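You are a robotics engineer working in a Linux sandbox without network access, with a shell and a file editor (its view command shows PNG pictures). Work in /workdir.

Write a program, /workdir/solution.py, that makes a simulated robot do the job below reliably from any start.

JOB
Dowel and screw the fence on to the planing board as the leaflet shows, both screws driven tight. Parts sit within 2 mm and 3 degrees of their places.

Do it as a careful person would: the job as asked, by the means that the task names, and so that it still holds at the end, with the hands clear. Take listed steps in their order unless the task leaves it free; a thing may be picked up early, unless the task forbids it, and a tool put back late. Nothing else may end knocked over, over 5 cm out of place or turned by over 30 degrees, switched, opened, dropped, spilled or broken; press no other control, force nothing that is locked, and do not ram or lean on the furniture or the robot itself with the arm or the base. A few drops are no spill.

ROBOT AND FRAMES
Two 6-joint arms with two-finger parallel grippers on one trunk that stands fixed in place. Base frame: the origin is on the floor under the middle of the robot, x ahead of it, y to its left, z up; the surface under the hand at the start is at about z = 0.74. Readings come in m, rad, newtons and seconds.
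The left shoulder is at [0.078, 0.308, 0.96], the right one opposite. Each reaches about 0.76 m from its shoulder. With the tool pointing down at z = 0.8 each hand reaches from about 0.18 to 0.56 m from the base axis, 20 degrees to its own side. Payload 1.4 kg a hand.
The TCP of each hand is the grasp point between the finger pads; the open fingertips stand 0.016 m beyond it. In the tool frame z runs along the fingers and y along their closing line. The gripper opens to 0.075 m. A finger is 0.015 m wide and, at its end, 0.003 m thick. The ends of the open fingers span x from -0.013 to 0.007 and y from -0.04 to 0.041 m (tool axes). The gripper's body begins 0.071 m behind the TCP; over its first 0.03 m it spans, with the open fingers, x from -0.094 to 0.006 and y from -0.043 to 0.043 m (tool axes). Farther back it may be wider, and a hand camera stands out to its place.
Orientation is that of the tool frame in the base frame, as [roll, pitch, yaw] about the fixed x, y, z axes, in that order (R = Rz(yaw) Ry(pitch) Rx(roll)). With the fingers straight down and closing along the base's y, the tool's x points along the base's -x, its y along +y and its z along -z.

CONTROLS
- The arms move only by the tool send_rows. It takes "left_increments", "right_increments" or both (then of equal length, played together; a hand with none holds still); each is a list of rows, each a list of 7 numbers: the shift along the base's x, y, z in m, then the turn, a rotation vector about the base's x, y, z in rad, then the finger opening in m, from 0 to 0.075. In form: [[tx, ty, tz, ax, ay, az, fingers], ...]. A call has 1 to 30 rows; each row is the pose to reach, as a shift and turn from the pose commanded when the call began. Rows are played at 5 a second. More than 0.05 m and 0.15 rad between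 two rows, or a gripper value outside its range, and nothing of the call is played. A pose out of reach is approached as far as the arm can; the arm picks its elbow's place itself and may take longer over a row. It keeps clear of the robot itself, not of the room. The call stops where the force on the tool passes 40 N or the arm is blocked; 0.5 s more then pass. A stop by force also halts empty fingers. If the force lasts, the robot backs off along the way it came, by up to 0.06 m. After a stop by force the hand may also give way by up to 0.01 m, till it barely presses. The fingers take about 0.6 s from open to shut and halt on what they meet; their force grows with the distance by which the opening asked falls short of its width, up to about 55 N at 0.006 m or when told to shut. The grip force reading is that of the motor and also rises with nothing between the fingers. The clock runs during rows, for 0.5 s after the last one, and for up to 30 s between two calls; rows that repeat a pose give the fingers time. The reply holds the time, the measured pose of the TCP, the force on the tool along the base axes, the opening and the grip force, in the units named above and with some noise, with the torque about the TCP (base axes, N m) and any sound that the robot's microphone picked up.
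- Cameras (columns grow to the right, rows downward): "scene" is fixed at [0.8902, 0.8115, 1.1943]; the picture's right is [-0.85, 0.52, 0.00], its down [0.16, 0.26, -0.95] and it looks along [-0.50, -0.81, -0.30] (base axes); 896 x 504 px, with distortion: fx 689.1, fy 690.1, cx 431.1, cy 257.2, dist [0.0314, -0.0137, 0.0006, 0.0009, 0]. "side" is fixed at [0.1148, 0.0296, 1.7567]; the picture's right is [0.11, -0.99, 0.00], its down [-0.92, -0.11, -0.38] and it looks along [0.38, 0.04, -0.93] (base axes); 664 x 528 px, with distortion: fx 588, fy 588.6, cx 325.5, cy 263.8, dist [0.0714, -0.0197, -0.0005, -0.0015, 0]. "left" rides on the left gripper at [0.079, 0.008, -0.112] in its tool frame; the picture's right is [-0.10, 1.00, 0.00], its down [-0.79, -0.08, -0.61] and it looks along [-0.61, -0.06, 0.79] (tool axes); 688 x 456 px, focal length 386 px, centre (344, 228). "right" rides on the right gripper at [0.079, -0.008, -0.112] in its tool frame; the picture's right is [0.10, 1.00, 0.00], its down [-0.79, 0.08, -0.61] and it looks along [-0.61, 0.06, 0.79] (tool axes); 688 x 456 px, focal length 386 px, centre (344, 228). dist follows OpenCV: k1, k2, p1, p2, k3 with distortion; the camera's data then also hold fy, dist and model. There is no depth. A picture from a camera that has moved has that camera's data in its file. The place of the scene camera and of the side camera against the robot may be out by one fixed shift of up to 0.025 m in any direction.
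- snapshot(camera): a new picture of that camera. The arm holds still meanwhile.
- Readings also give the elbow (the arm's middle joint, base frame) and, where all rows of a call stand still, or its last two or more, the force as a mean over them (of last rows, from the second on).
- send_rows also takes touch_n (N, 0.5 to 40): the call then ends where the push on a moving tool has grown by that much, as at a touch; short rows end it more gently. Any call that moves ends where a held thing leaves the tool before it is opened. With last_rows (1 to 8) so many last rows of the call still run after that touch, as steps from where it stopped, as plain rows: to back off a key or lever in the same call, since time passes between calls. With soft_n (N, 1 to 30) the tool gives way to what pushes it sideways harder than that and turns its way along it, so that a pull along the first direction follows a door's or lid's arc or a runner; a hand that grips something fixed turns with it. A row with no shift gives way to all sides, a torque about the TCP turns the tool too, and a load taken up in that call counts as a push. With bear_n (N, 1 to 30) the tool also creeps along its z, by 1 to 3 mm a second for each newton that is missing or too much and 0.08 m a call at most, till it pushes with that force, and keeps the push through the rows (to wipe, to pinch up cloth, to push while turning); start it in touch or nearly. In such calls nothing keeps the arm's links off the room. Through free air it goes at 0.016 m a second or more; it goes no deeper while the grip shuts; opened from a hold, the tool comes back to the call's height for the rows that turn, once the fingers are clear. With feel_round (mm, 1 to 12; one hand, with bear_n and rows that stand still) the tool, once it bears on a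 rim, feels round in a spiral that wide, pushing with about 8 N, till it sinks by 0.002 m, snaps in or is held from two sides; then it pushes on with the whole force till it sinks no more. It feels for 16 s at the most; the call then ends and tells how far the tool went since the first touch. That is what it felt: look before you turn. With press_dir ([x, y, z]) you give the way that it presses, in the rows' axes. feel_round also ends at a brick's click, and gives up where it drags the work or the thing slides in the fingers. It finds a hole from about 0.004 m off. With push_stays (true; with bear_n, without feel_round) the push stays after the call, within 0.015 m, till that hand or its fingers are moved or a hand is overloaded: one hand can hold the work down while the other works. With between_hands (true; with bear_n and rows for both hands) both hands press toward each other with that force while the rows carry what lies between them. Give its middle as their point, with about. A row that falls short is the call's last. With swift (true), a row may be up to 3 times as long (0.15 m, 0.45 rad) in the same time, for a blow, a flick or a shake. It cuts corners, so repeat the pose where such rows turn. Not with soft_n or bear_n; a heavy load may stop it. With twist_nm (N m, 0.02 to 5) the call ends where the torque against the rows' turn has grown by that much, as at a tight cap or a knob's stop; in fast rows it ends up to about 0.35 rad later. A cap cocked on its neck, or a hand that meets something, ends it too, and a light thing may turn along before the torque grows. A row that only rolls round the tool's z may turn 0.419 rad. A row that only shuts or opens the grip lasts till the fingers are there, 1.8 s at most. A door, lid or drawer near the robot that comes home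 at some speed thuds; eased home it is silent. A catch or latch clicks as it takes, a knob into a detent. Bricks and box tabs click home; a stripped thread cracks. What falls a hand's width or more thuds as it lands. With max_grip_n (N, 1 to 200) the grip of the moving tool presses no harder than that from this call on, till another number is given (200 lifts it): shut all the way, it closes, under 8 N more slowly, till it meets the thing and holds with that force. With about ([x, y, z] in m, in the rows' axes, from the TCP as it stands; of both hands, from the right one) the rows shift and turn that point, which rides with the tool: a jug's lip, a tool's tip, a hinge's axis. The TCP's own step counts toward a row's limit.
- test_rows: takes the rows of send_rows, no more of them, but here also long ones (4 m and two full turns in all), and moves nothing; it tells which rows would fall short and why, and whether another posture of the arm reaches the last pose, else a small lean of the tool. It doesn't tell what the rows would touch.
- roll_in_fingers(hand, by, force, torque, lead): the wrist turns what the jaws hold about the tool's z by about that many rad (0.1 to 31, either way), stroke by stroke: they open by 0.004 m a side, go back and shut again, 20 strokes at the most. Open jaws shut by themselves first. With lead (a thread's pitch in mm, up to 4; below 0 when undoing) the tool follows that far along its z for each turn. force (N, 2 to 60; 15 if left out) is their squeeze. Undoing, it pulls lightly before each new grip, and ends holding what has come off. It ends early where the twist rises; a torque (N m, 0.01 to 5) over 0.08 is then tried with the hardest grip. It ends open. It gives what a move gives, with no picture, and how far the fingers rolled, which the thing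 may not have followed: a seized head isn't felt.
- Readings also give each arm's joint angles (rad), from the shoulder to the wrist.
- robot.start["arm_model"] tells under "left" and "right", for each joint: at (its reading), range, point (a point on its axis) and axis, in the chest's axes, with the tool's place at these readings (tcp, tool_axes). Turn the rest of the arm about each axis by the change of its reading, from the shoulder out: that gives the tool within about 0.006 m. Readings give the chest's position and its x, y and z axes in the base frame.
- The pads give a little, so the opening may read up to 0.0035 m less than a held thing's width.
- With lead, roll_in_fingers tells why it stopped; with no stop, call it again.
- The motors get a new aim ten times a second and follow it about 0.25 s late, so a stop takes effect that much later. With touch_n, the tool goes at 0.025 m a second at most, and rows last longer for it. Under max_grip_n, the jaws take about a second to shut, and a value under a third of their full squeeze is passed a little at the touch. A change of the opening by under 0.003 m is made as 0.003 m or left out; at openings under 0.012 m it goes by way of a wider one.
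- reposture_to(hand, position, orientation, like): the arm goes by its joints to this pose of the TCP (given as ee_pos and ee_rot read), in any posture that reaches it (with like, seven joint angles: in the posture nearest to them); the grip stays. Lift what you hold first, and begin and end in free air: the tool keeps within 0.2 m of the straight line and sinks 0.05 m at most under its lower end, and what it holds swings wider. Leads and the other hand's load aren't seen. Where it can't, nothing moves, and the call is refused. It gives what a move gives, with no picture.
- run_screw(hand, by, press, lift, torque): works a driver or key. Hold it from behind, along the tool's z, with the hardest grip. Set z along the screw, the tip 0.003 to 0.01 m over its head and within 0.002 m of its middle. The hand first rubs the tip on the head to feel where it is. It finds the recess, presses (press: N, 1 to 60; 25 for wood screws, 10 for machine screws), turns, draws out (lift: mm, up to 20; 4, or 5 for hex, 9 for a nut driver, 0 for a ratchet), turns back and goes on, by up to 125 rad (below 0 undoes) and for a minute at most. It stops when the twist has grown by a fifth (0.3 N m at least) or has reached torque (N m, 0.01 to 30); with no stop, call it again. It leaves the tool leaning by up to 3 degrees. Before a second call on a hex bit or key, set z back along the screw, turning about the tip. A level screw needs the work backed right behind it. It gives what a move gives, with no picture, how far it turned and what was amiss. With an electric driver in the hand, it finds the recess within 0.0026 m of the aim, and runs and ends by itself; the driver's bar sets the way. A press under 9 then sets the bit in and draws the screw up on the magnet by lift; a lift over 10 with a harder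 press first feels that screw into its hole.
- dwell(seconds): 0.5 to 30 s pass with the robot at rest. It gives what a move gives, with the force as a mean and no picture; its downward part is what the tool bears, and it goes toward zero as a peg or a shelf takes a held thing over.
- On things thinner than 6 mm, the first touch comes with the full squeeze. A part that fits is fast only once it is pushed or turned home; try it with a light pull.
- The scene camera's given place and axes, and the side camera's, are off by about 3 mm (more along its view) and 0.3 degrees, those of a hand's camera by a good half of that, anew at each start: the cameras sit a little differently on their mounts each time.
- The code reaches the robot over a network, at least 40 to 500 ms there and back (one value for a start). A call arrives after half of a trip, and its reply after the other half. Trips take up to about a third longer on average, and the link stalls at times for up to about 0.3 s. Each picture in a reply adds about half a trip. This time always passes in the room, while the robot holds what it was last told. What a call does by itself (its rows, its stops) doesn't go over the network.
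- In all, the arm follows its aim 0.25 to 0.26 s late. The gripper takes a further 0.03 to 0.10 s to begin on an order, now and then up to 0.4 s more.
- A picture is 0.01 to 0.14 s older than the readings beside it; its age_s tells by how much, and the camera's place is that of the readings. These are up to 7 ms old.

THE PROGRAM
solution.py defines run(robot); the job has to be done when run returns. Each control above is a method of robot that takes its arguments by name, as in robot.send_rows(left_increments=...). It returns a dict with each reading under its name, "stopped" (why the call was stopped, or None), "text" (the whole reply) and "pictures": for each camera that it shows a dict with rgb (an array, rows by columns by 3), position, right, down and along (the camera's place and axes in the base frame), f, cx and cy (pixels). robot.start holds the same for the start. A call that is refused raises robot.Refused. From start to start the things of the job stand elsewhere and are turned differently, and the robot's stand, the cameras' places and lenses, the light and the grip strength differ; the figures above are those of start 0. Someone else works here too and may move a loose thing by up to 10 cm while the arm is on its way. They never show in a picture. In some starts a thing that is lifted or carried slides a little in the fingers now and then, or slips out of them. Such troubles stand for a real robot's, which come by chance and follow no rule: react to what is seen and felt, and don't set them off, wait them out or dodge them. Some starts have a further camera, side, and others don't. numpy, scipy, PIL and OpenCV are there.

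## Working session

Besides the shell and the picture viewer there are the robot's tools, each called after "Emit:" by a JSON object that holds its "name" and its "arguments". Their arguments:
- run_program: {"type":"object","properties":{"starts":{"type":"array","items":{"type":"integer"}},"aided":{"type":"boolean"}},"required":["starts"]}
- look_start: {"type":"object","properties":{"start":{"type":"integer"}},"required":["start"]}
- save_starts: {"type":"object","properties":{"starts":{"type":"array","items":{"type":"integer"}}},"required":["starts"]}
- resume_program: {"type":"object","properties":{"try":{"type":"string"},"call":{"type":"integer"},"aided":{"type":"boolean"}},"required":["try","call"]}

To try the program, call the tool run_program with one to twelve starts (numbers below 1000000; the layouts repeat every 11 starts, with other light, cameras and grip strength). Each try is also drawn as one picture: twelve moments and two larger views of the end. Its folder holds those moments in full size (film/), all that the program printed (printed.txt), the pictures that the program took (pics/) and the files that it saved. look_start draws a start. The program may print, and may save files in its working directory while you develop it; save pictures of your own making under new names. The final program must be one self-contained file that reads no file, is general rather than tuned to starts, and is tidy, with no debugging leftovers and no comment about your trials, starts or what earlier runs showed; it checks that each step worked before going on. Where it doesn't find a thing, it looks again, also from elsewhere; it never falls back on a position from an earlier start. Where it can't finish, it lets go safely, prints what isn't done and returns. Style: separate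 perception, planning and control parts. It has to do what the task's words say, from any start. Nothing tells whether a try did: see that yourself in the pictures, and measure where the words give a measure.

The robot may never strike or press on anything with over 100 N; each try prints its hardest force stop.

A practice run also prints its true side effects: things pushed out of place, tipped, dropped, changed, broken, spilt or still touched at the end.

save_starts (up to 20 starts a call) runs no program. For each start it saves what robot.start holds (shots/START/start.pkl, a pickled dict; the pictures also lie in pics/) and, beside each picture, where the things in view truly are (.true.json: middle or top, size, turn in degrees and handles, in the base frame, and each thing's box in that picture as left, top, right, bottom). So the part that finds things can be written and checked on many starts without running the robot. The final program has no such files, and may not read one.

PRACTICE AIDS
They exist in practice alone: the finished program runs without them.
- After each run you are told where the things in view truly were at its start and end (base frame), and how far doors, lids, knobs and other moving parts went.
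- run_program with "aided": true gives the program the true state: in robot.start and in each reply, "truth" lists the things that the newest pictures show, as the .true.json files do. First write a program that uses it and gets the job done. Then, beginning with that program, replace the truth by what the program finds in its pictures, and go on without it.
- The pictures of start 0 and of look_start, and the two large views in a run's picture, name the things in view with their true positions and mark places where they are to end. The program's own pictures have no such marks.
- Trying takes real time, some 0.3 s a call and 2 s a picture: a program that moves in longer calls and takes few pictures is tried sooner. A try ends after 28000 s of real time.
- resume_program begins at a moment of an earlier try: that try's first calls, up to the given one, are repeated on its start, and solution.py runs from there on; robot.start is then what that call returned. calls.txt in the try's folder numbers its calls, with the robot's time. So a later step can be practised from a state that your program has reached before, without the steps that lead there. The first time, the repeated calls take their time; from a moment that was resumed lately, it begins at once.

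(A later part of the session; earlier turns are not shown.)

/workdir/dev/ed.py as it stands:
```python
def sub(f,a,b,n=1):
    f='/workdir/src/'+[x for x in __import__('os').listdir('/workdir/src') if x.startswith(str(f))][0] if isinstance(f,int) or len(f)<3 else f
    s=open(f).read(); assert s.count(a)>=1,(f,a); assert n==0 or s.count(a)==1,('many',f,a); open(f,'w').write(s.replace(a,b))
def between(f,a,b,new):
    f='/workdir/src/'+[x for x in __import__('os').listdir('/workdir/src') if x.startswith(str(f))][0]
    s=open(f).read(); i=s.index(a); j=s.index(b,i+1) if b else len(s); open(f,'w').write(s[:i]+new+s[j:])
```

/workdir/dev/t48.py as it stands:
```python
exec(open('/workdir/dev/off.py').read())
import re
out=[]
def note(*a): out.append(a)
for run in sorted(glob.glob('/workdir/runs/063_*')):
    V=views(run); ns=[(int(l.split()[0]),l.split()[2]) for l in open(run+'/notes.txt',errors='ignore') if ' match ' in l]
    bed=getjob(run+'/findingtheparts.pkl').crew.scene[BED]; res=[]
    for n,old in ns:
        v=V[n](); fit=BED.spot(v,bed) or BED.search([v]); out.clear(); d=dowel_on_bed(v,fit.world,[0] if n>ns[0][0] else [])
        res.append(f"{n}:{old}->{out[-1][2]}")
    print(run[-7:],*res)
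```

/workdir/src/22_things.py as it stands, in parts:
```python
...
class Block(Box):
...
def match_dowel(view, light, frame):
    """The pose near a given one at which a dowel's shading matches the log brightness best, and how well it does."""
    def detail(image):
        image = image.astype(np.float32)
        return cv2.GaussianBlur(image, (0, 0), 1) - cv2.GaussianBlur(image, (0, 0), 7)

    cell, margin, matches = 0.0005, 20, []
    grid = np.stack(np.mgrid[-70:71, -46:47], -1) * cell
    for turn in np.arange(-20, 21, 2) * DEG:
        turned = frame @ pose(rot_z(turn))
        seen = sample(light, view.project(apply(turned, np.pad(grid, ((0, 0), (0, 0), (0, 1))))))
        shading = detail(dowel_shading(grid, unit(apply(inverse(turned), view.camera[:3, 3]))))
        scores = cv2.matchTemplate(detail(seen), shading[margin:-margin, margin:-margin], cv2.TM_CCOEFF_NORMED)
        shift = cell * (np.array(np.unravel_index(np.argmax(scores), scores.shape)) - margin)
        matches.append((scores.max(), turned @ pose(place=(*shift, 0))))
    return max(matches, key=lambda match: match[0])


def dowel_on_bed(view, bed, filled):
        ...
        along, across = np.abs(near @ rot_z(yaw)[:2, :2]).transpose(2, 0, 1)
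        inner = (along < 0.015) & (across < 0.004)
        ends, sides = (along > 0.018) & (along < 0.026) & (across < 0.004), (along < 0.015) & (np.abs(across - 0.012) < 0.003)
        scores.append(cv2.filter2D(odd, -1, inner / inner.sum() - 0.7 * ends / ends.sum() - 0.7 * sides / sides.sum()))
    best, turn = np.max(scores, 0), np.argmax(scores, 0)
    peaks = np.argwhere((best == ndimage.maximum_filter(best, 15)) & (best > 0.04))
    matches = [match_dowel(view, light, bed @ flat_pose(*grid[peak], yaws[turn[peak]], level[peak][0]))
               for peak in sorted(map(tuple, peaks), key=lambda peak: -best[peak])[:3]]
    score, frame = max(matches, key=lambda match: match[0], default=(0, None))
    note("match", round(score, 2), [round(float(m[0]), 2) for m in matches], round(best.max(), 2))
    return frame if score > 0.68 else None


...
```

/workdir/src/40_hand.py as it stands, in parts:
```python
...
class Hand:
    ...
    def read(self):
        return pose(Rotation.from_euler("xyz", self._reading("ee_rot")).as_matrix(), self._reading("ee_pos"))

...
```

```bash
cd /workdir && cat > dev/x.py <<'E'
exec(open('/workdir/dev/ed.py').read())
sub(22,'''        scores = cv2.matchTemplate(detail(seen), shading[margin:-margin, margin:-margin], cv2.TM_CCOEFF_NORMED)
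''','''        pattern = shading[margin:-margin, margin:-margin]
        contrast = cv2.matchTemplate(detail(seen), pattern, cv2.TM_CCOEFF) / (pattern.var() * pattern.size)
        scores = cv2.matchTemplate(detail(seen), pattern, cv2.TM_CCOEFF_NORMED)
        SL.append((scores.max(), contrast.ravel()[np.argmax(scores)]))
''')
sub(22,"    return max(matches, key=lambda match: match[0])\n","    SM.append(tuple(np.round(max(SL),2).tolist())); SL.clear()\n    return max(matches, key=lambda match: match[0])\n")
E
cp src/22_things.py /tmp/22.py; python3 dev/x.py; sed -i 's/^out=\[\]/out=[];SL=[];SM=[]/; s/res.append(f"{n}:{old}->{out\[-1\]\[2\]}")/res.append(f"{n}:{SM}".replace(" ","")); SM.clear()/; s/063_\*/0[56][36]_*/' dev/t48.py; python3 dev/t48.py; cp /tmp/22.py src/22_things.py
```

```text
start47 50:[(0.8700000047683716,1.2999999523162842)] 147:[(0.8799999952316284,1.1799999475479126)]
start48 57:[(0.800000011920929,1.0399999618530273),(0.4300000071525574,0.07000000029802322)] 180:[(0.800000011920929,1.1299999952316284)]
start49 53:[(0.8700000047683716,0.8899999856948853),(0.23000000417232513,0.3199999928474426),(0.5099999904632568,0.5600000023841858)] 149:[(0.8700000047683716,0.9800000190734863),(0.23000000417232513,0.3499999940395355),(0.5199999809265137,0.5400000214576721)]
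start50 70:[(0.7699999809265137,1.0299999713897705),(0.38999998569488525,0.10000000149011612)] 151:[(0.8399999737739563,1.3300000429153442),(0.4099999964237213,0.10000000149011612)]
start51 52:[(0.8299999833106995,1.0099999904632568),(0.5799999833106995,1.2000000476837158),(0.46000000834465027,0.9300000071525574)] 155:[(0.8600000143051147,1.190000057220459),(0.4399999976158142,0.8700000047683716),(0.3199999928474426,0.5899999737739563)]
start52 50:[(0.8100000023841858,1.1299999952316284),(0.5799999833106995,1.9900000095367432),(0.6299999952316284,1.9299999475479126)] 158:[(0.8999999761581421,1.9299999475479126),(0.11999999731779099,0.10000000149011612),(0.25999999046325684,0.05999999865889549)]
start53 51:[(0.8199999928474426,1.2000000476837158)] 215:[(0.8399999737739563,1.149999976158142)]
start54 49:[(0.9100000262260437,1.3899999856948853),(0.25,0.07999999821186066),(0.4399999976158142,0.07000000029802322)] 190:[(0.7099999785423279,1.1100000143051147),(0.1599999964237213,0.11999999731779099),(0.3100000023841858,0.05999999865889549)] 202:[(0.17000000178813934,0.11999999731779099),(0.699999988079071,1.090000033378601),(0.3199999928474426,0.07999999821186066)] 224:[(0.7799999713897705,1.1399999856948853),(0.27000001072883606,0.029999999329447746)]
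start55 55:[(0.8500000238418579,1.8600000143051147)] 147:[(0.8799999952316284,1.5499999523162842)]
start56 54:[(0.8799999952316284,1.4199999570846558)] 143:[(0.8600000143051147,1.2200000286102295),(0.3199999928474426,0.03999999910593033),(0.20000000298023224,0.03999999910593033)]
start57 50:[(0.8299999833106995,1.2699999809265137)] 157:[(0.8899999856948853,1.440000057220459),(0.20999999344348907,0.07999999821186066)]
start58 58:[(0.8700000047683716,1.4600000381469727),(0.4099999964237213,0.07999999821186066)] 172:[(0.8399999737739563,1.309999942779541),(0.4000000059604645,0.07000000029802322)]
start59 50:[(0.8399999737739563,1.2899999618530273),(0.5699999928474426,1.0499999523162842)] 145:[(0.800000011920929,1.1399999856948853)]
start60 56:[(0.8100000023841858,0.7699999809265137),(0.23000000417232513,0.3400000035762787)] 161:[(0.8500000238418579,0.8899999856948853),(0.23999999463558197,0.3499999940395355),(0.23000000417232513,0.33000001311302185)]
start61 68:[(0.800000011920929,1.1299999952316284),(0.47999998927116394,0.07999999821186066)] 187:[(0.8500000238418579,1.25),(0.28999999165534973,0.18000000715255737),(0.1599999964237213,0.029999999329447746)]
start62 52:[(0.8299999833106995,0.9599999785423279),(0.5,0.8399999737739563),(0.4300000071525574,0.6600000262260437)] 183:[(0.7900000214576721,1.0299999713897705),(0.550000011920929,0.8700000047683716),(0.6600000262260437,1.0800000429153442)] 284:[(0.7400000095367432,0.9599999785423279),(0.550000011920929,1.8700000047683716),(0.38999998569488525,0.4000000059604645)] 286:[(0.7300000190734863,1.0199999809265137),(0.5600000023841858,1.809999942779541),(0.3700000047683716,0.38999998569488525)] 298:[(0.7699999809265137,0.9700000286102295),(0.5400000214576721,1.7999999523162842),(0.3799999952316284,0.4099999964237213)] 300:[(0.7599999904632568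,0.9399999976158142),(0.550000011920929,1.7799999713897705),(0.3700000047683716,0.38999998569488525)] 312:[(0.7200000286102295,0.9700000286102295),(0.5699999928474426,1.75),(0.3700000047683716,0.3799999952316284)] 314:[(0.7599999904632568,1.0099999904632568),(0.5400000214576721,1.8300000429153442),(0.38999998569488525,0.41999998688697815)] 326:[(0.7699999809265137,0.9900000095367432),(0.5699999928474426,1.850000023841858),(0.550000011920929,1.7699999809265137)] 328:[(0.75,0.9200000166893005),(0.550000011920929,1.8200000524520874),(0.5400000214576721,1.8200000524520874)]
start63 50:[(0.8199999928474426,1.2599999904632568),(0.6299999952316284,2.190000057220459),(0.5600000023841858,2.240000009536743)] 151:[(0.8799999952316284,1.3799999952316284),(0.6399999856948853,2.069999933242798),(0.5899999737739563,1.1399999856948853)]
start64 52:[(0.8600000143051147,1.25)] 156:[(0.8199999928474426,0.9900000095367432),(0.23000000417232513,0.10000000149011612)]
start65 55:[(0.9100000262260437,1.7100000381469727),(0.25,0.09000000357627869),(0.5600000023841858,0.49000000953674316)] 209:[(0.8999999761581421,1.4900000095367432),(0.23999999463558197,0.03999999910593033),(0.30000001192092896,0.05000000074505806)] 243:[(0.7900000214576721,0.949999988079071)] 277:[(0.7699999809265137,0.9300000071525574)]
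start66 51:[(0.8899999856948853,1.649999976158142),(0.14000000059604645,0.019999999552965164)] 175:[(0.8600000143051147,1.059999942779541)]
start67 54:[(0.8999999761581421,1.0299999713897705)] 165:[(0.8899999856948853,1.0399999618530273),(0.2199999988079071,0.03999999910593033)]
start68 58:[(0.7300000190734863,0.8799999952316284),(0.6299999952316284,1.9199999570846558),(0.6600000262260437,2.190000057220459)] 211:[(0.8199999928474426,1.149999976158142),(0.6399999856948853,1.9500000476837158),(0.5799999833106995,1.8700000047683716)]
```

```bash
cd /workdir && cat > dev/x.py <<'E'
exec(open('/workdir/dev/ed.py').read())
sub(22,'''    score, frame = max(matches, key''','''    SM.extend(f"{m[0]:.2f}/{best[p]:.2f}@{int(grid[p][0]*1e3)},{int(grid[p][1]*1e3)}" for m,p in zip(matches,sorted(map(tuple, peaks), key=lambda peak: -best[peak])) if m[0]>.5)
    score, frame = max(matches, key''')
E
cp src/22_things.py /tmp/22.py; python3 dev/x.py; python3 dev/t48.py | tr -d "'" | cut -c1-230; cp /tmp/22.py src/22_things.py
```

```text
start47 50:[0.87/0.25@-12,53] 147:[0.88/0.22@-7,27]
start48 57:[0.80/0.26@-8,27] 180:[0.80/0.25@0,27]
start49 53:[0.87/0.21@-4,26,0.51/0.04@-49,-16] 149:[0.87/0.22@-6,24,0.52/0.04@-48,-11]
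start50 70:[0.77/0.24@-3,25] 151:[0.84/0.23@-8,25]
start51 52:[0.83/0.25@-6,25,0.58/0.13@38,130] 155:[0.86/0.24@-6,27]
start52 50:[0.81/0.27@-8,23,0.58/0.20@-27,130,0.63/0.20@7,130] 158:[0.90/0.26@-6,23]
start53 51:[0.82/0.25@-7,23] 215:[0.84/0.23@-9,23]
start54 49:[0.91/0.27@-3,20] 190:[0.71/0.17@-10,15] 202:[0.70/0.17@-10,15] 224:[0.78/0.26@-6,25]
start55 55:[0.85/0.27@-6,55] 147:[0.88/0.27@-9,24]
start56 54:[0.88/0.25@-7,55] 143:[0.86/0.23@-9,23]
start57 50:[0.83/0.25@-4,30] 157:[0.89/0.25@-8,52]
start58 58:[0.87/0.24@-8,55] 172:[0.84/0.24@-3,27]
start59 50:[0.84/0.25@-9,26,0.57/0.04@-52,-6] 145:[0.80/0.26@-5,25]
start60 56:[0.81/0.24@-2,29] 161:[0.85/0.23@-4,24]
start61 68:[0.80/0.25@-5,25] 187:[0.85/0.23@-7,22]
start62 52:[0.83/0.23@-4,26] 183:[0.79/0.25@0,27,0.55/0.10@16,130,0.66/0.09@30,130] 284:[0.74/0.22@76,-63,0.55/0.18@18,130] 286:[0.73/0.23@76,-63,0.56/0.18@20,130] 298:[0.77/0.23@76,-63,0.54/0.18@17,130] 300:[0.76/0.23@76,-63,0.55
start63 50:[0.82/0.26@-4,25,0.63/0.20@11,130,0.56/0.20@-22,130] 151:[0.88/0.23@2,28,0.64/0.18@-24,130,0.59/0.10@17,130]
start64 52:[0.86/0.23@-6,25] 156:[0.82/0.24@-5,27]
start65 55:[0.91/0.28@-3,28,0.56/0.04@-47,-68] 209:[0.90/0.28@6,23] 243:[0.79/0.25@5,23] 277:[0.77/0.25@5,23]
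start66 51:[0.89/0.25@-4,56] 175:[0.86/0.24@-1,27]
start67 54:[0.90/0.20@-4,55] 165:[0.89/0.16@-17,26]
start68 58:[0.73/0.27@-4,28,0.63/0.22@-27,129,0.66/0.19@-92,130] 211:[0.82/0.26@-8,55,0.64/0.21@-25,129,0.58/0.18@-95,130]
```

```bash
cd /workdir; wc -l src/*; cat src/22_things.py
```

```text
   165 src/00_head.py
   218 src/10_arm.py
   361 src/20_view.py
   387 src/22_things.py
   178 src/24_scene.py
   387 src/30_plan.py
   241 src/40_hand.py
   246 src/45_crew.py
   628 src/50_job.py
  2811 total


# =============================================================================
# Perception: the things of the job
# =============================================================================

# Each box has its frame's origin under its middle; a dowel's is in its middle, with x along it.
BED_SIZE = np.array([0.19, 0.26, 0.024])
BED_STEP, BED_REBATE = -0.045, 0.016
BED_TOP = TABLE + BED_SIZE[2]
FENCE_SIZE = np.array([0.14, 0.04, 0.022])
FENCE_SEAT = pose(place=(0.025, -0.085, BED_SIZE[2]))
SCREW_HOLES = np.array([(-0.020, 0, FENCE_SIZE[2]), (0.020, 0, FENCE_SIZE[2])])
DOWEL_HOLES = apply(FENCE_SEAT, [(-0.053, 0, 0), (0.053, 0, 0)])
DOWEL_RADIUS, DOWEL_LENGTH, DOWEL_PROUD = 0.004, 0.030, 0.014
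DOWEL_SIZE = np.array([DOWEL_LENGTH, 2 * DOWEL_RADIUS, 2 * DOWEL_RADIUS])
DOWEL_SKIN = np.array([(x * DOWEL_LENGTH, DOWEL_RADIUS * np.cos(a), DOWEL_RADIUS * np.sin(a))
                       for x in (-0.49, 0.49) for a in np.arange(12) * np.pi / 6])
STAND_SIZE = np.array([0.12, 0.03, 0.032])
STAND_HEADS = np.array([(0.015, 0, 0.041), (0.045, 0, 0.041)])
HEAD_RADIUS, THREAD_RADIUS, SCREW_BELOW = 0.004, 0.0015, 0.032
BLOCK_SIZE = np.array([0.19, 0.07, 0.07])
BLOCK_BIT = np.array([-0.0425, 0.0, 0.006])
# The driver's frame has its origin in the bit's tip and z up its shaft.
SHAFT_RADIUS, BIT_RADIUS, DRIVER_GRIP, DRIVER_WEIGHT = 0.003, 0.0023, 0.150, 3.2
DRIVER_SKIN = np.array([(radius * np.cos(a), radius * np.sin(a), z) for a in np.arange(4) * np.pi / 2
                        for z, radius in ((0, 0), (0.04, 0.003), (0.09, 0.02), (0.13, 0.025), (0.17, 0.025), (0.22, 0.025))])
RECESS = 0.003
PANEL = Shape()
PANEL.face((-0.0213, -0.013, 0.126), (-0.0213, 0.013, 0.190), (-1, 0, 0), 0.0012)
PANEL.sharp = False


def bed_shape():
    shape = Shape()
    x, y, z = BED_SIZE * (0.5, 0.5, 1)
    shape.face((BED_STEP, -y, z), (x, y, z), UP)
    shape.face((-x, -y, BED_REBATE), (BED_STEP, y, BED_REBATE), UP, skip=[(1, 0, 0)])
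    for sign in (-1, 1):
        shape.edge((sign * x, -y, 0), (sign * x, y, 0), (sign, 0, 0), -UP, 0.01)
        shape.edge((-x, sign * y, 0), (x, sign * y, 0), (0, sign, 0), -UP, 0.01)
    for centre in DOWEL_HOLES:
        shape.hole(centre, DOWEL_RADIUS)
    for centre in apply(FENCE_SEAT, SCREW_HOLES * (1, 1, 0)):
        shape.hole(centre, 0.00135, 6)
    return shape


def corners(frame, size):
    return apply(frame, np.array(list(itertools.product((-0.5, 0.5), (-0.5, 0.5), (0, 1)))) * size)


def box_skin(size):
    """Points over a box's foot and top."""
    return np.mgrid[-0.5:0.5:7j, -0.5:0.5:2j, 0:1:2j].reshape(3, -1).T * size


def outside_box(frame, size, points):
    """How far the nearest of the points is outside a box; below zero if it is inside."""
    return np.max(np.abs(apply(inverse(frame), points) - UP * size[2] / 2) - size / 2, 1).min()


def flattened(frame, height=TABLE):
    return flat_pose(*frame[:2, 3], yaw_of(frame), height)


def share_of(view, mask, points, least=0.3):
    """How much of the points that the view shows lies on the mask; None if it shows too few."""
    pixels = view.project(points)
    shown = view.shows(pixels)
    return float(sample(mask.astype(np.float32), pixels[shown]).mean()) if shown.mean() > least else None


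class Box:
    """A box-like thing, and how to find it in views."""

    def __init__(self, name, size, shape, colour, least):
        self.name, self.size, self.shape, self.colour, self.least = name, size, shape, colour, least

    def top(self, frame):
        grid = np.mgrid[-0.4:0.4:9j, -0.3:0.3:3j, 1:1:1j].reshape(3, -1).T
        return apply(frame, grid * self.size)

    def votes(self, view):
        """The pixels that speak for it (1) and against it (-1)."""
        return 1.0 * view.timber - view.bench

    def plausible(self, view, frame):
        return (share_of(view, getattr(view, self.colour), self.top(frame), 0.1) or 0) > 0.45

    def recognised(self, view, frame):
        """Whether a view tells it from other things."""
        return self.plausible(view, frame)

    def spot(self, view, frame, shift=0.003, turn=2 * DEG, doubt=1.0, covered=None):
        """Its fit near a pose, or None."""
        fit = locate(view, self.shape, frame, lying(view, frame, shift, turn, doubt), self.votes(view), covered)
        absent = (share_of(view, view.bare, self.top(fit.world), 0.1) or 0) > 0.3
        return fit if fit.share > self.least and fit.matched > 35 and not absent else None

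    def guesses(self, views):
        found = search_box(views, lambda view: 1.0 * view.wood - view.bare, self.size, 3)
        return [frame @ pose(rot_z(turn)) for frame in found for turn in (0, np.pi)]

    def search(self, views, doubt=2.0):
        """Its best fit anywhere, or None."""
        fits = []
        for frame in self.guesses(views):
            shown = [view for view in views if self.recognised(view, frame)]
            for view in sorted(shown, key=lambda view: -self._sight(view, frame))[:2]:
                fit = self.spot(view, frame, 0.006, 4 * DEG, doubt)
                if fit and self.recognised(view, fit.world):
                    fits.append(fit)
        return max(fits, key=lambda fit: fit.score, default=None)

    def _sight(self, view, frame):
        ray = frame[:3, 3] - view.camera[:3, 3]
        return view.shows(view.project(apply(frame, self.shape.points))).mean() ** 2 * -ray[2] / norm(ray) ** 1.5


class Fence(Box):
    """It lies on the bench or on the bed; after a fall it may also be propped up on an edge."""

    def guesses(self, views):
        return [frame for height in (TABLE, BED_TOP) for frame in search_box(views, self.votes, self.size, 2, height)]

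    def spot(self, view, frame, shift=0.003, turn=2 * DEG, doubt=1.0, covered=None):
        level = super().spot(view, frame, shift, turn, doubt, covered)
        if level and level.share > 0.85:
            return level
        fits = [level] if level else []
        lever = adjoint(inverse(view.tool) @ frame @ pose(place=UP * self.size[2] / 2))
        loose = lever @ spread(shift + 0.003, (10 * DEG, 6 * DEG, turn + 2 * DEG)) @ lever.T
        for tip in [np.eye(3)] + [rot(sign * angle * DEG) for rot, angle in ((rot_y, 15), (rot_x, 30)) for sign in (-1, 1)]:
            fit = locate(view, self.shape, frame @ turn_about(UP * self.size[2] / 2, tip), loose, self.votes(view))
            if fit.share > 0.72 and fit.matched > 45 and self.plausible(view, fit.world) and self._at_rest(fit.world):
                fit.score *= 0.85
                fits.append(fit)
        return max(fits, key=lambda fit: fit.score, default=None)

    def _at_rest(self, frame):
        return frame[2, 2] > 0.6 and TABLE - 0.006 < corners(frame, self.size)[:, 2].min() < BED_TOP + 0.02

    def held(self, view, expected):
        """Its fit between the fingers, or None."""
        slide = spread((0.004, 0.001, 0.004), (1 * DEG, 4 * DEG, 1 * DEG))
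        fit = locate(view, self.shape, view.tool @ expected, slide, self.votes(view))
        return fit if fit.share > self.least and fit.matched > 25 else None

    def votes(self, view):
        return 1.0 * view.walnut - (view.bare | (view.wood & (view.light > 0.3)))


class Stand(Box):
    """The screws' stand. Other parts have its size, so it is known by the heads that it still holds."""

    def recognised(self, view, frame):
        return self.plausible(view, frame) and any(find_head(view, head) is not None for head in apply(frame, STAND_HEADS))

    def guesses(self, views):
        found = search_box(views, lambda view: 1.0 * (view.timber | view.steel) - view.bare, self.size, 40)
        return [frame @ pose(rot_z(turn)) for frame in found for turn in (0, np.pi)]


class Block(Box):
    """The tool block, known by the green body of the electric driver, which stands in its nearer hole."""

    def guesses(self, views):
        evidence = sum(Plan.warp(view, 2.0 * view.green - ~view.hidden, TABLE + height)
                       for view in views for height in (0.13, 0.16, 0.19, 0.215))
        evidence = ndimage.uniform_filter(evidence, 15)
        if evidence.max() < 1.5:
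            return []
        place = Plan.places(np.unravel_index(np.argmax(evidence), evidence.shape))
        frames = [flat_pose(*place, yaw) @ pose(place=-BLOCK_BIT * (1, 1, 0)) for yaw in np.arange(-72, 73, 6) * DEG]
        tops = sum(Plan.warp(view, view.wood * 1.0 - 2 * view.bench, TABLE + self.size[2]) for view in views)
        best = max(frames, key=lambda frame: tops[Plan.footprint(frame, self.size)].sum())
        return [best @ pose(place=(along, 0, 0)) for along in (0, -0.03, 0.03, -0.06, -0.09)]


BED = Box("bed", BED_SIZE, bed_shape(), "wood", 0.8)
FENCE = Fence("fence", FENCE_SIZE, Shape.box(FENCE_SIZE, [(x, 0.004) for x in SCREW_HOLES[:, 0]]), "walnut", 0.55)
STAND = Stand("stand", STAND_SIZE, Shape.box(STAND_SIZE, [(-0.045, 0.004), (-0.015, 0.004)]), "timber", 0.55)
BLOCK = Block("block", BLOCK_SIZE, Shape.box(BLOCK_SIZE, pitch=0.006), "timber", 0.5)


def find_fingertips(views):
    """The pixel of the shut fingers' apex; they are what stays dark from view to view."""
    left, top = np.round(views[0].project_held(FINGERTIP)).astype(int) - (25, 18)
    patch = np.max([view.rgb[top:top + 50, left:left + 50, 0] for view in views], 0)
    dark, light = np.percentile(patch[40:], 10), np.median(patch[:6])
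    cover = np.clip((light - patch) / (light - dark + 1e-6), 0, 1)
    solid = cover > 0.6
    rows = np.flatnonzero(solid.sum(1) >= 3)
    if light < 1.6 * dark or not len(rows) or not 6 < rows[0] < 32 or solid[rows[0] + 3].sum() > 18:
        return None
    return np.array([left + np.nonzero(solid[rows[0] + 1:rows[0] + 5])[1].mean(), top + rows[0] - 0.5])


def find_head(view, near, within=0.007):
    """The middle of a screw's head near a point and at its height, or None."""
    cell = 0.0005
    span = int((within + 2 * HEAD_RADIUS) / cell)
    grid = np.stack(np.mgrid[-span:span + 1, -span:span + 1], -1) * cell
    pixels = view.project(near + np.pad(grid, ((0, 0), (0, 0), (0, 1))))
    if view.shows(pixels[span - 10:span + 11, span - 10:span + 11]).mean() < 0.9:
        return None
    radius = np.linalg.norm(grid, axis=-1)
    disc, ring = radius < HEAD_RADIUS, (radius > 1.3 * HEAD_RADIUS) & (radius < 1.9 * HEAD_RADIUS)
    grey = sample(grow(view.steel, 1) * np.clip((view.blue - 0.02) / 0.18, 0, 1), pixels)
    score = cv2.filter2D(grey, -1, disc / disc.sum() - ring / ring.sum())
    score[radius > within] = 0
    if score.max() < 0.4:
        return None
    best = score > 0.9 * score.max()
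    return near + np.r_[grid[best].mean(0), 0]


def fit_dowel(view, frame, shift, turn, on_bench):
    """The fit of a dowel that lies near a pose."""
    shape = Shape.rod(apply(inverse(frame), view.camera[:3, 3]), DOWEL_RADIUS, DOWEL_LENGTH)
    masks = (~view.bench, ~view.timber) if on_bench else (~view.gripper, None)
    return fit_shape(view, shape, inverse(view.tool) @ frame, lying(view, frame, shift, turn, 0.05), *masks, reaches=(4, 3, 2, 2))


def dowels_on_bench(view):
    """Fits of the small wooden things on the bench that have a dowel's size."""
    height = TABLE + DOWEL_RADIUS
    count, labels, stats, _ = cv2.connectedComponentsWithStats(view.timber.astype(np.uint8))
    fits = []
    for label in range(1, count):
        if not 40 < stats[label, cv2.CC_STAT_AREA] < 6000:
            continue
        blob = labels == label
        around = grow(blob, 5) & ~grow(blob, 2)
        pixels = np.argwhere(blob)[:, ::-1].astype(float)
        if view.bench[around].mean() < 0.6 or not view.shows(pixels).all():
            continue
        points = view.on_level(pixels, height)
        if np.ptp(points, axis=0).max() > 0.07:
            continue
        middle = points.mean(0)
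        for axis in np.linalg.svd(points - middle, full_matrices=False)[2][:2]:
            fit = fit_dowel(view, flat_pose(*middle[:2], np.arctan2(axis[1], axis[0]), height), 0.003, 15 * DEG, True)
            outline = view.outline(view.project(apply(fit.world, DOWEL_SKIN)))
            fit.overlap = (outline & blob).sum() / (outline | blob).sum()
            if fit.overlap > 0.62 and fit.share > 0.5:
                fits.append(fit)
                break
    return fits


def dowel_shading(grid, toward):
    """How a dowel and its contact shadow darken the points of a grid on the level of its axis, seen from that way."""
    x, y = np.moveaxis(grid, -1, 0) / DOWEL_RADIUS
    level = toward[1] ** 2 + toward[2] ** 2
    half_chord = np.sqrt(np.maximum(level - (y * toward[2]) ** 2, 0))
    enters, leaves = ((sign * half_chord - y * toward[1]) / level for sign in (-1, 1))
    rear, front = ((np.copysign(3.6, toward[0]) * sign - x) / (toward[0] or 1e-9) for sign in (-1, 1))
    from_contact = np.hypot(np.maximum(np.abs(x - toward[0] / toward[2]) - 2.75, 0), y - toward[1] / toward[2])
    body = np.where(leaves < front, 0.38 * leaves * toward[2] - 0.57, -0.44)
    return np.where(np.minimum(leaves, front) > np.maximum(enters, rear), body, -0.97 / (1 + from_contact ** 2))


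def match_dowel(view, light, frame):
    """The pose near a given one at which a dowel's shading matches the log brightness best, and how well it does."""
    def detail(image):
        image = image.astype(np.float32)
        return cv2.GaussianBlur(image, (0, 0), 1) - cv2.GaussianBlur(image, (0, 0), 7)

    cell, margin, matches = 0.0005, 20, []
    grid = np.stack(np.mgrid[-70:71, -46:47], -1) * cell
    for turn in np.arange(-20, 21, 2) * DEG:
        turned = frame @ pose(rot_z(turn))
        seen = sample(light, view.project(apply(turned, np.pad(grid, ((0, 0), (0, 0), (0, 1))))))
        shading = detail(dowel_shading(grid, unit(apply(inverse(turned), view.camera[:3, 3]))))
        scores = cv2.matchTemplate(detail(seen), shading[margin:-margin, margin:-margin], cv2.TM_CCOEFF_NORMED)
        shift = cell * (np.array(np.unravel_index(np.argmax(scores), scores.shape)) - margin)
        matches.append((scores.max(), turned @ pose(place=(*shift, 0))))
    return max(matches, key=lambda match: match[0])


def dowel_on_bed(view, bed, filled):
    """The pose of a dowel that lies on the bed, or None. Wood on wood shows only by its shading."""
    cell = 0.001
    half = (BED_SIZE[:2] / 2 / cell).astype(int)
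    grid = np.stack(np.mgrid[-half[0]:half[0] + 1, -half[1]:half[1] + 1], -1) * cell
    level = np.where(grid[..., :1] < BED_STEP, BED_REBATE, BED_SIZE[2]) + DOWEL_RADIUS
    pixels = view.project(apply(bed, np.concatenate([grid, level], -1)))
    usable = view.shows(pixels) & (sample(view.timber.astype(np.float32), pixels) > 0.5)
    for hole in filled:
        usable &= np.linalg.norm(grid - DOWEL_HOLES[hole, :2], axis=-1) > 0.014
    rims = view.project(apply(bed, BED.shape.points[BED.shape.rim]))
    holes = grow(np.any([view.outline(rim) for rim in np.split(rims, (12, 24, 30))], 0), 2)
    light = np.log(cv2.inpaint(view.rgb[..., 1].astype(np.uint8), holes.astype(np.uint8), 3, cv2.INPAINT_TELEA) + np.float32(6))
    wood = ~grow(~(view.timber | holes), 2)
    around = cv2.GaussianBlur(light * wood, (0, 0), 14) / (cv2.GaussianBlur(wood.astype(np.float32), (0, 0), 14) + 1e-6)
    light = np.where(wood, light, around)
    flat = sample(light, pixels)
    flat[~usable] = np.median(flat[usable]) if usable.any() else 0
    odd = np.clip(ndimage.median_filter(flat, (1, 81)) - flat, 0, 0.3) * usable  # The grain and the step run along y.
    near = np.stack(np.mgrid[-26:27, -26:27], -1) * cell
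    yaws, scores = np.arange(0, 180, 10) * DEG, []
    for yaw in yaws:
        along, across = np.abs(near @ rot_z(yaw)[:2, :2]).transpose(2, 0, 1)
        inner = (along < 0.015) & (across < 0.004)
        ends, sides = (along > 0.018) & (along < 0.026) & (across < 0.004), (along < 0.015) & (np.abs(across - 0.012) < 0.003)
        scores.append(cv2.filter2D(odd, -1, inner / inner.sum() - 0.7 * ends / ends.sum() - 0.7 * sides / sides.sum()))
    best, turn = np.max(scores, 0), np.argmax(scores, 0)
    peaks = np.argwhere((best == ndimage.maximum_filter(best, 15)) & (best > 0.04))
    matches = [match_dowel(view, light, bed @ flat_pose(*grid[peak], yaws[turn[peak]], level[peak][0]))
               for peak in sorted(map(tuple, peaks), key=lambda peak: -best[peak])[:3]]
    score, frame = max(matches, key=lambda match: match[0], default=(0, None))
    note("match", round(score, 2), [round(float(m[0]), 2) for m in matches], round(best.max(), 2))
    return frame if score > 0.68 else None


def held_dowel(view, expected):
    """A dowel's pose in the tool frame, seen end on between the fingers and over the bench; None if it sits askew."""
    cell, span, face = 0.0001, 130, 0.00285
    across = np.array([0.0, 1.0, 0.0])
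    axes = np.array([np.cross(expected[:3, 0], across), across])
    grid = np.stack(np.mgrid[-span:span + 1, -60:61], -1) * cell
    pixels = view.project_held(apply(expected, (-DOWEL_LENGTH / 2, 0, 0)) + grid @ axes)
    radius = np.linalg.norm(np.mgrid[-40:41, -40:41] * cell, axis=0)
    inner, outer = np.abs(radius - face + 0.0004) < 0.0004, np.abs(radius - face - 0.0004) < 0.0004
    score = cv2.filter2D(np.sqrt(sample(view.rgb[..., 0].copy(), pixels) / 255), -1, inner / inner.sum() - outer / outer.sum())
    score[:, :40] = score[:, -40:] = 0
    row, column = np.unravel_index(np.argmax(score), score.shape)
    labels, _ = ndimage.label(sample(view.red, pixels[:, column - 15:column + 16]).mean(1) > 0.17)
    extent = np.sum(labels == labels[row]) * cell
    note("held", mm(extent), mm(grid[row, column]), round(float(score.max()), 3))
    if not labels[row] or not 0.0055 < extent < 0.0098:
        return None
    return shifted(expected, grid[row, column] @ axes)


def held_driver(view, expected):
    """The driver's pose in the tool frame, from the black panel on its green body; None if that doesn't show."""
    dark = (view.red > -0.15) & (view.light < -0.1)
    slide = spread((0.008, 0.0015, 0.008), (0.7 * DEG, 4 * DEG, 0.7 * DEG))
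    fits = (fit_shape(view, PANEL, expected @ pose(place=-UP * sunk), slide, dark, view.green, (24, 12, 5, 3, 2))
            for sunk in (0, 0.01, -0.01, 0.02))
    foot = np.linspace((-0.0213, -0.01, 0.126), (-0.0213, 0.01, 0.126), 9)
    for fit in fits:
        sides = [share_of(view, mask, apply(fit.world, foot + UP * step)) or 0 for mask, step in ((dark, 0.0015), (view.green, -0.0015))]
        if fit.matched > 45 and min(sides) > 0.7:
            return fit
    return None


def across(view, point):
    """The level direction across the line of sight to a point."""
    return unit(np.cross(UP, point - view.camera[:3, 3]))


def rod_evidence(view, driver, low, high, radius, offsets):
    """For each offset across the line of sight, the evidence of a rod between two heights on the driver's axis."""
    axis = apply(driver, np.outer(np.arange(low, high, 0.001), UP))
    pixels = view.project(axis[:, None] + offsets[:, None] * across(view, driver[:3, 3]))
    shown, cell = view.shows(pixels), offsets[1] - offsets[0]
    colour = ndimage.uniform_filter1d(np.log(sample(view.rgb, pixels) + 12), 5, axis=0)
    step = np.linalg.norm(ndimage.gaussian_filter1d(colour, 0.0003 / cell, axis=1, order=1), axis=-1) / cell
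    edges = shown * step / (step + 90)
    sides, beyond = ([ndimage.shift(edges, (0, sign * round(reach / cell)), order=0) for sign in (-1, 1)]
                     for reach in (radius, radius + 0.0022))
    return (np.sqrt(sides[0] * sides[1]) - 0.2 * (beyond[0] + beyond[1])).sum(0) / np.maximum(shown.sum(0), len(axis) / 2)


def find_shaft(view, driver):
    """How far across the line of sight the bit is from where it is expected, or None. Bare steel shows by its edges."""
    offsets = np.linspace(-0.02, 0.02, 201)
    upper, middle, bit = (rod_evidence(view, driver, *part, offsets) for part in
                          ((0.045, 0.083, SHAFT_RADIUS), (0.019, 0.045, SHAFT_RADIUS), (0.006, 0.017, BIT_RADIUS)))
    whole = (0.4 * upper + 0.4 * middle + 0.2 * bit) * (np.abs(offsets) < 0.014)
    note("shaft", round(whole.max(), 2))
    if whole.max() < 0.3:
        return None
    lower = (0.15 * upper + 0.55 * middle + 0.3 * bit) * (np.abs(offsets - offsets[np.argmax(whole)]) < 0.003)
    return np.average(offsets, weights=np.maximum(lower - 0.8 * lower.max(), 0))


def screw_on_bit(view, driver, offset):
    """Whether a screw hangs on the bit, which shows at that offset."""
    evidence = rod_evidence(view, driver, -0.030, -0.008, THREAD_RADIUS, offset + np.linspace(-0.01, 0.01, 101))[35:66].max()
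    note("screw on bit", round(evidence, 2))
    return evidence > 0.48
```

```bash
cd /workdir; cat src/24_scene.py
```

```text
class Scene:
    """What is known of the bench: where the things are, and how high the rest stands."""

    LEVELS = (0.036, 0.024, 0.012, 0.0)
    UNSEEN = 0.048

    def __init__(self, calibration):
        self.calibration = calibration
        self.frames = {}
        self.dowels = []
        self.filled = {}  # For each hole with a dowel: how far that may stand out.
        self.driver_home = True
        self.clutter = np.full(Plan.SHAPE, self.UNSEEN, np.float32)
        self.green = np.zeros(Plan.SHAPE, bool)
        self.wall = -0.48

    def __getitem__(self, box):
        return self.frames.get(box.name)

    def need(self, box):
        if self[box] is None:
            raise Trouble(f"the {box.name} has not been found")
        return self[box]

    def place(self, box, frame):
        """Notes where a box lies; it is no longer part of the clutter."""
        level = flattened(frame, BED_TOP if box is FENCE and self.over_bed(frame[:3, 3]) else TABLE)
        propped = box is FENCE and np.any(np.greater(gap(frame, level), (0.007, 5 * DEG)))
        self.frames[box.name] = frame if propped else level
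        self.clutter[Plan.footprint(frame, box.size + 0.014)] = 0

    def over_bed(self, point):
        return self[BED] is not None and bool(np.all(np.abs(apply(inverse(self[BED]), point)[:2]) < BED_SIZE[:2] / 2))

    def bed_points(self):
        """Points over the bed and over the strip before it."""
        grid = np.mgrid[-0.8:0.5:4j, -0.5:0.5:4j, 1:1:1j].reshape(3, -1).T
        return apply(self[BED], grid * BED_SIZE)

    def sight_bed(self, view, covered=None):
        """The bed's pose as a near view shows it."""
        fit = BED.spot(view, self[BED], covered=covered)
        if fit is None:
            raise Trouble("the bed is no longer where it was")
        note("bed", fit.matched, fit.expected, mm(fit.world[:3, 3] - self[BED][:3, 3]), dg(difference(fit.world, self[BED])[3:]))
        self.place(BED, fit.world)
        return fit.world

    def forget_dowel(self, dowel):
        self.dowels = [other for other in self.dowels if other is not dowel]

    def sight_dowel(self, view, dowel):
        """A loose dowel's pose as a near view shows it."""
        fits = [fit for fit in dowels_on_bench(view) if gap(fit.world, dowel)[0] < 0.015]
        fit = fits[0] if fits else fit_dowel(view, dowel, 0.003, 5 * DEG, not self.over_bed(dowel[:3, 3]))
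        if fit.share < 0.4:
            if (share_of(view, view.bench, apply(dowel, DOWEL_SKIN / 2)) or 0) > 0.5:
                raise Trouble("the dowel is no longer where it was")
            return dowel
        seen = flat_pose(*fit.world[:2, 3], yaw_of(dowel) + wrap(yaw_of(fit.world) - yaw_of(dowel), np.pi), dowel[2, 3])
        self.forget_dowel(dowel)
        self.dowels.append(seen)
        return seen

    def sight_dowel_on_bed(self, view, bed):
        """The pose of a dowel that lies on the bed, from a view and the bed's fit in it; or None."""
        self.dowels = [other for other in self.dowels if not self.over_bed(other[:3, 3])]
        dowel = dowel_on_bed(view, bed.world, self.filled)
        if dowel is None:
            return None
        local = inverse(bed.world) @ dowel
        level = BED_REBATE if local[0, 3] < BED_STEP else BED_SIZE[2]
        self.dowels.append(self[BED] @ flattened(local, level + DOWEL_RADIUS))
        note("on bed", mm(local[:3, 3]), dg(yaw_of(local)))
        return self.dowels[-1]

    def find_wall(self, view):
        """A wall runs along the bench's right end, so the arms go only as far that way as there is bench to be seen."""
        columns = np.flatnonzero(np.sum(Plan.warp(view, ~grow(~view.bench, 2), TABLE) > 0.5, 0) > 20)
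        if len(columns):
            self.wall = min(self.wall, Plan.places((0, columns[0]))[1] - 0.02)

    def carve(self, view):
        """Where the bench shows, nothing stands in the line of sight."""
        bare = ~grow(~view.bare, 1)
        for level in self.LEVELS:
            seen = Plan.warp(view, bare, TABLE + level) > 0.5
            self.clutter[seen] = np.minimum(self.clutter[seen], level)
        self.green |= Plan.warp(view, ~grow(~view.bench, 2), TABLE) > 0.5

    def bare_spots(self, near):
        """Points of the bench with only bench round them, the nearest first."""
        free = ~grow(~self.green | (self.heights() > 0), 7)
        spots = Plan.places(6 * np.argwhere(free[::6, ::6]))
        spots = np.c_[spots, np.full(len(spots), TABLE)]
        return spots[np.argsort(np.linalg.norm(spots - near, axis=1))]

    def calibrate(self, view):
        """Fits the bed in a view, if it shows well, and improves the calibration by it."""
        doubt = (8, 4, 3)[min(2, self.calibration.count(view.side))]
        fit = None
        if self[BED] is not None:
            if view.shows(view.project(apply(self[BED], BED.shape.points))).mean() < 0.3:
                return
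            fit = BED.spot(view, self[BED], 0.001, 0.2 * DEG, doubt)
        fit = fit or BED.search([view], doubt)
        if fit and fit.share > 0.87:
            self.frames[BED.name] = self.calibration.add_bed(view, fit)

    def take_stock(self, views, boxes):
        """Looks for these boxes and for the loose dowels in the views of a survey. Gives the boxes that it didn't find."""
        for view in views:
            view.update()
            self.carve(view)
            self.find_wall(view)
        self.clutter[:np.argmax(self.green.sum(1) > 60)] = 0
        fits = {box: box.search(views) for box in boxes}
        for box, fit in fits.items():
            if fit:
                self.place(box, fit.world)
        if self[BED] is not None:
            self.place(BED, self[BED])
            self.dowels = self._loose_dowels(views)
        return [box for box, fit in fits.items() if not fit]

    def _loose_dowels(self, views):
        sightings = [(view, fit) for view in views for fit in dowels_on_bench(view)]
        sightings.sort(key=lambda pair: norm(pair[1].world[:3, 3] - pair[0].camera[:3, 3]) / pair[1].overlap ** 2)
        found = []
        for view, fit in sightings:
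            frame = flattened(fit.world, TABLE + DOWEL_RADIUS)
            core = apply(frame, np.outer((-0.006, 0, 0.006), (1, 0, 0)))
            later = views[views.index(view) + 1:]
            gone = any((share_of(other, ~grow(~other.bench, 6), core) or 0) > 0.9 for other in later)
            if not gone and self._could_be_dowel(frame) and all(gap(frame, other)[0] > 0.015 for other in found):
                found.append(frame)
        return found

    def _could_be_dowel(self, frame):
        place = frame[:3, 3]
        return place[0] < 0.8 and not self.over_bed(place) and self.clutter[self._cell(place)] < self.UNSEEN

    @staticmethod
    def _cell(point):
        return tuple(np.clip(np.round(Plan.cells(point)).astype(int), 0, np.array(Plan.SHAPE) - 1))

    def heights(self, without=None):
        """How high things stand over the bench, with some margin round them. One thing may be left out."""
        heights = self.clutter.copy()
        for frame in self.dowels:
            heights[Plan.footprint(frame, DOWEL_SIZE + 0.024) & (heights < 0.02)] = 0
        heights = cv2.morphologyEx(heights, cv2.MORPH_OPEN, np.ones((5, 5), np.uint8))

        def stamp(frame, size, top):
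            covered = Plan.footprint(frame, np.array([*size[:2], 0]))
            heights[covered] = np.maximum(heights[covered], top)

        for frame in self.dowels:
            if frame is not without:
                stamp(frame, DOWEL_SIZE, frame[2, 3] + DOWEL_RADIUS - TABLE)
        if self[BED] is not None:
            stamp(self[BED], BED_SIZE, BED_REBATE)
            stamp(self[BED] @ pose(place=((BED_SIZE[0] / 2 + BED_STEP) / 2, 0, 0)),
                  (BED_SIZE[0] / 2 - BED_STEP, BED_SIZE[1]), BED_SIZE[2])
            for hole, proud in self.filled.items():
                stamp(self[BED] @ pose(place=DOWEL_HOLES[hole]), (0.008, 0.008), BED_SIZE[2] + proud)
        for box, extra in ((FENCE, 0), (STAND, 0.009), (BLOCK, 0)):
            if self[box] is not None and box is not without:
                stamp(self[box], box.size, corners(self[box], box.size)[:, 2].max() - TABLE + extra)
        if self[BLOCK] is None:
            stamp(flat_pose(0.7, -0.35, 0), (0.4, 0.45), 0.24)
        else:
            stamp(self[BLOCK] @ pose(place=-BLOCK_BIT), (0.055, 0.055), 0.205)
            if self.driver_home and without is not BLOCK:
                stamp(self[BLOCK] @ pose(place=BLOCK_BIT), (0.07, 0.085), 0.235)
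        return cv2.dilate(heights, cv2.getStructuringElement(cv2.MORPH_ELLIPSE, (5, 5)))
```

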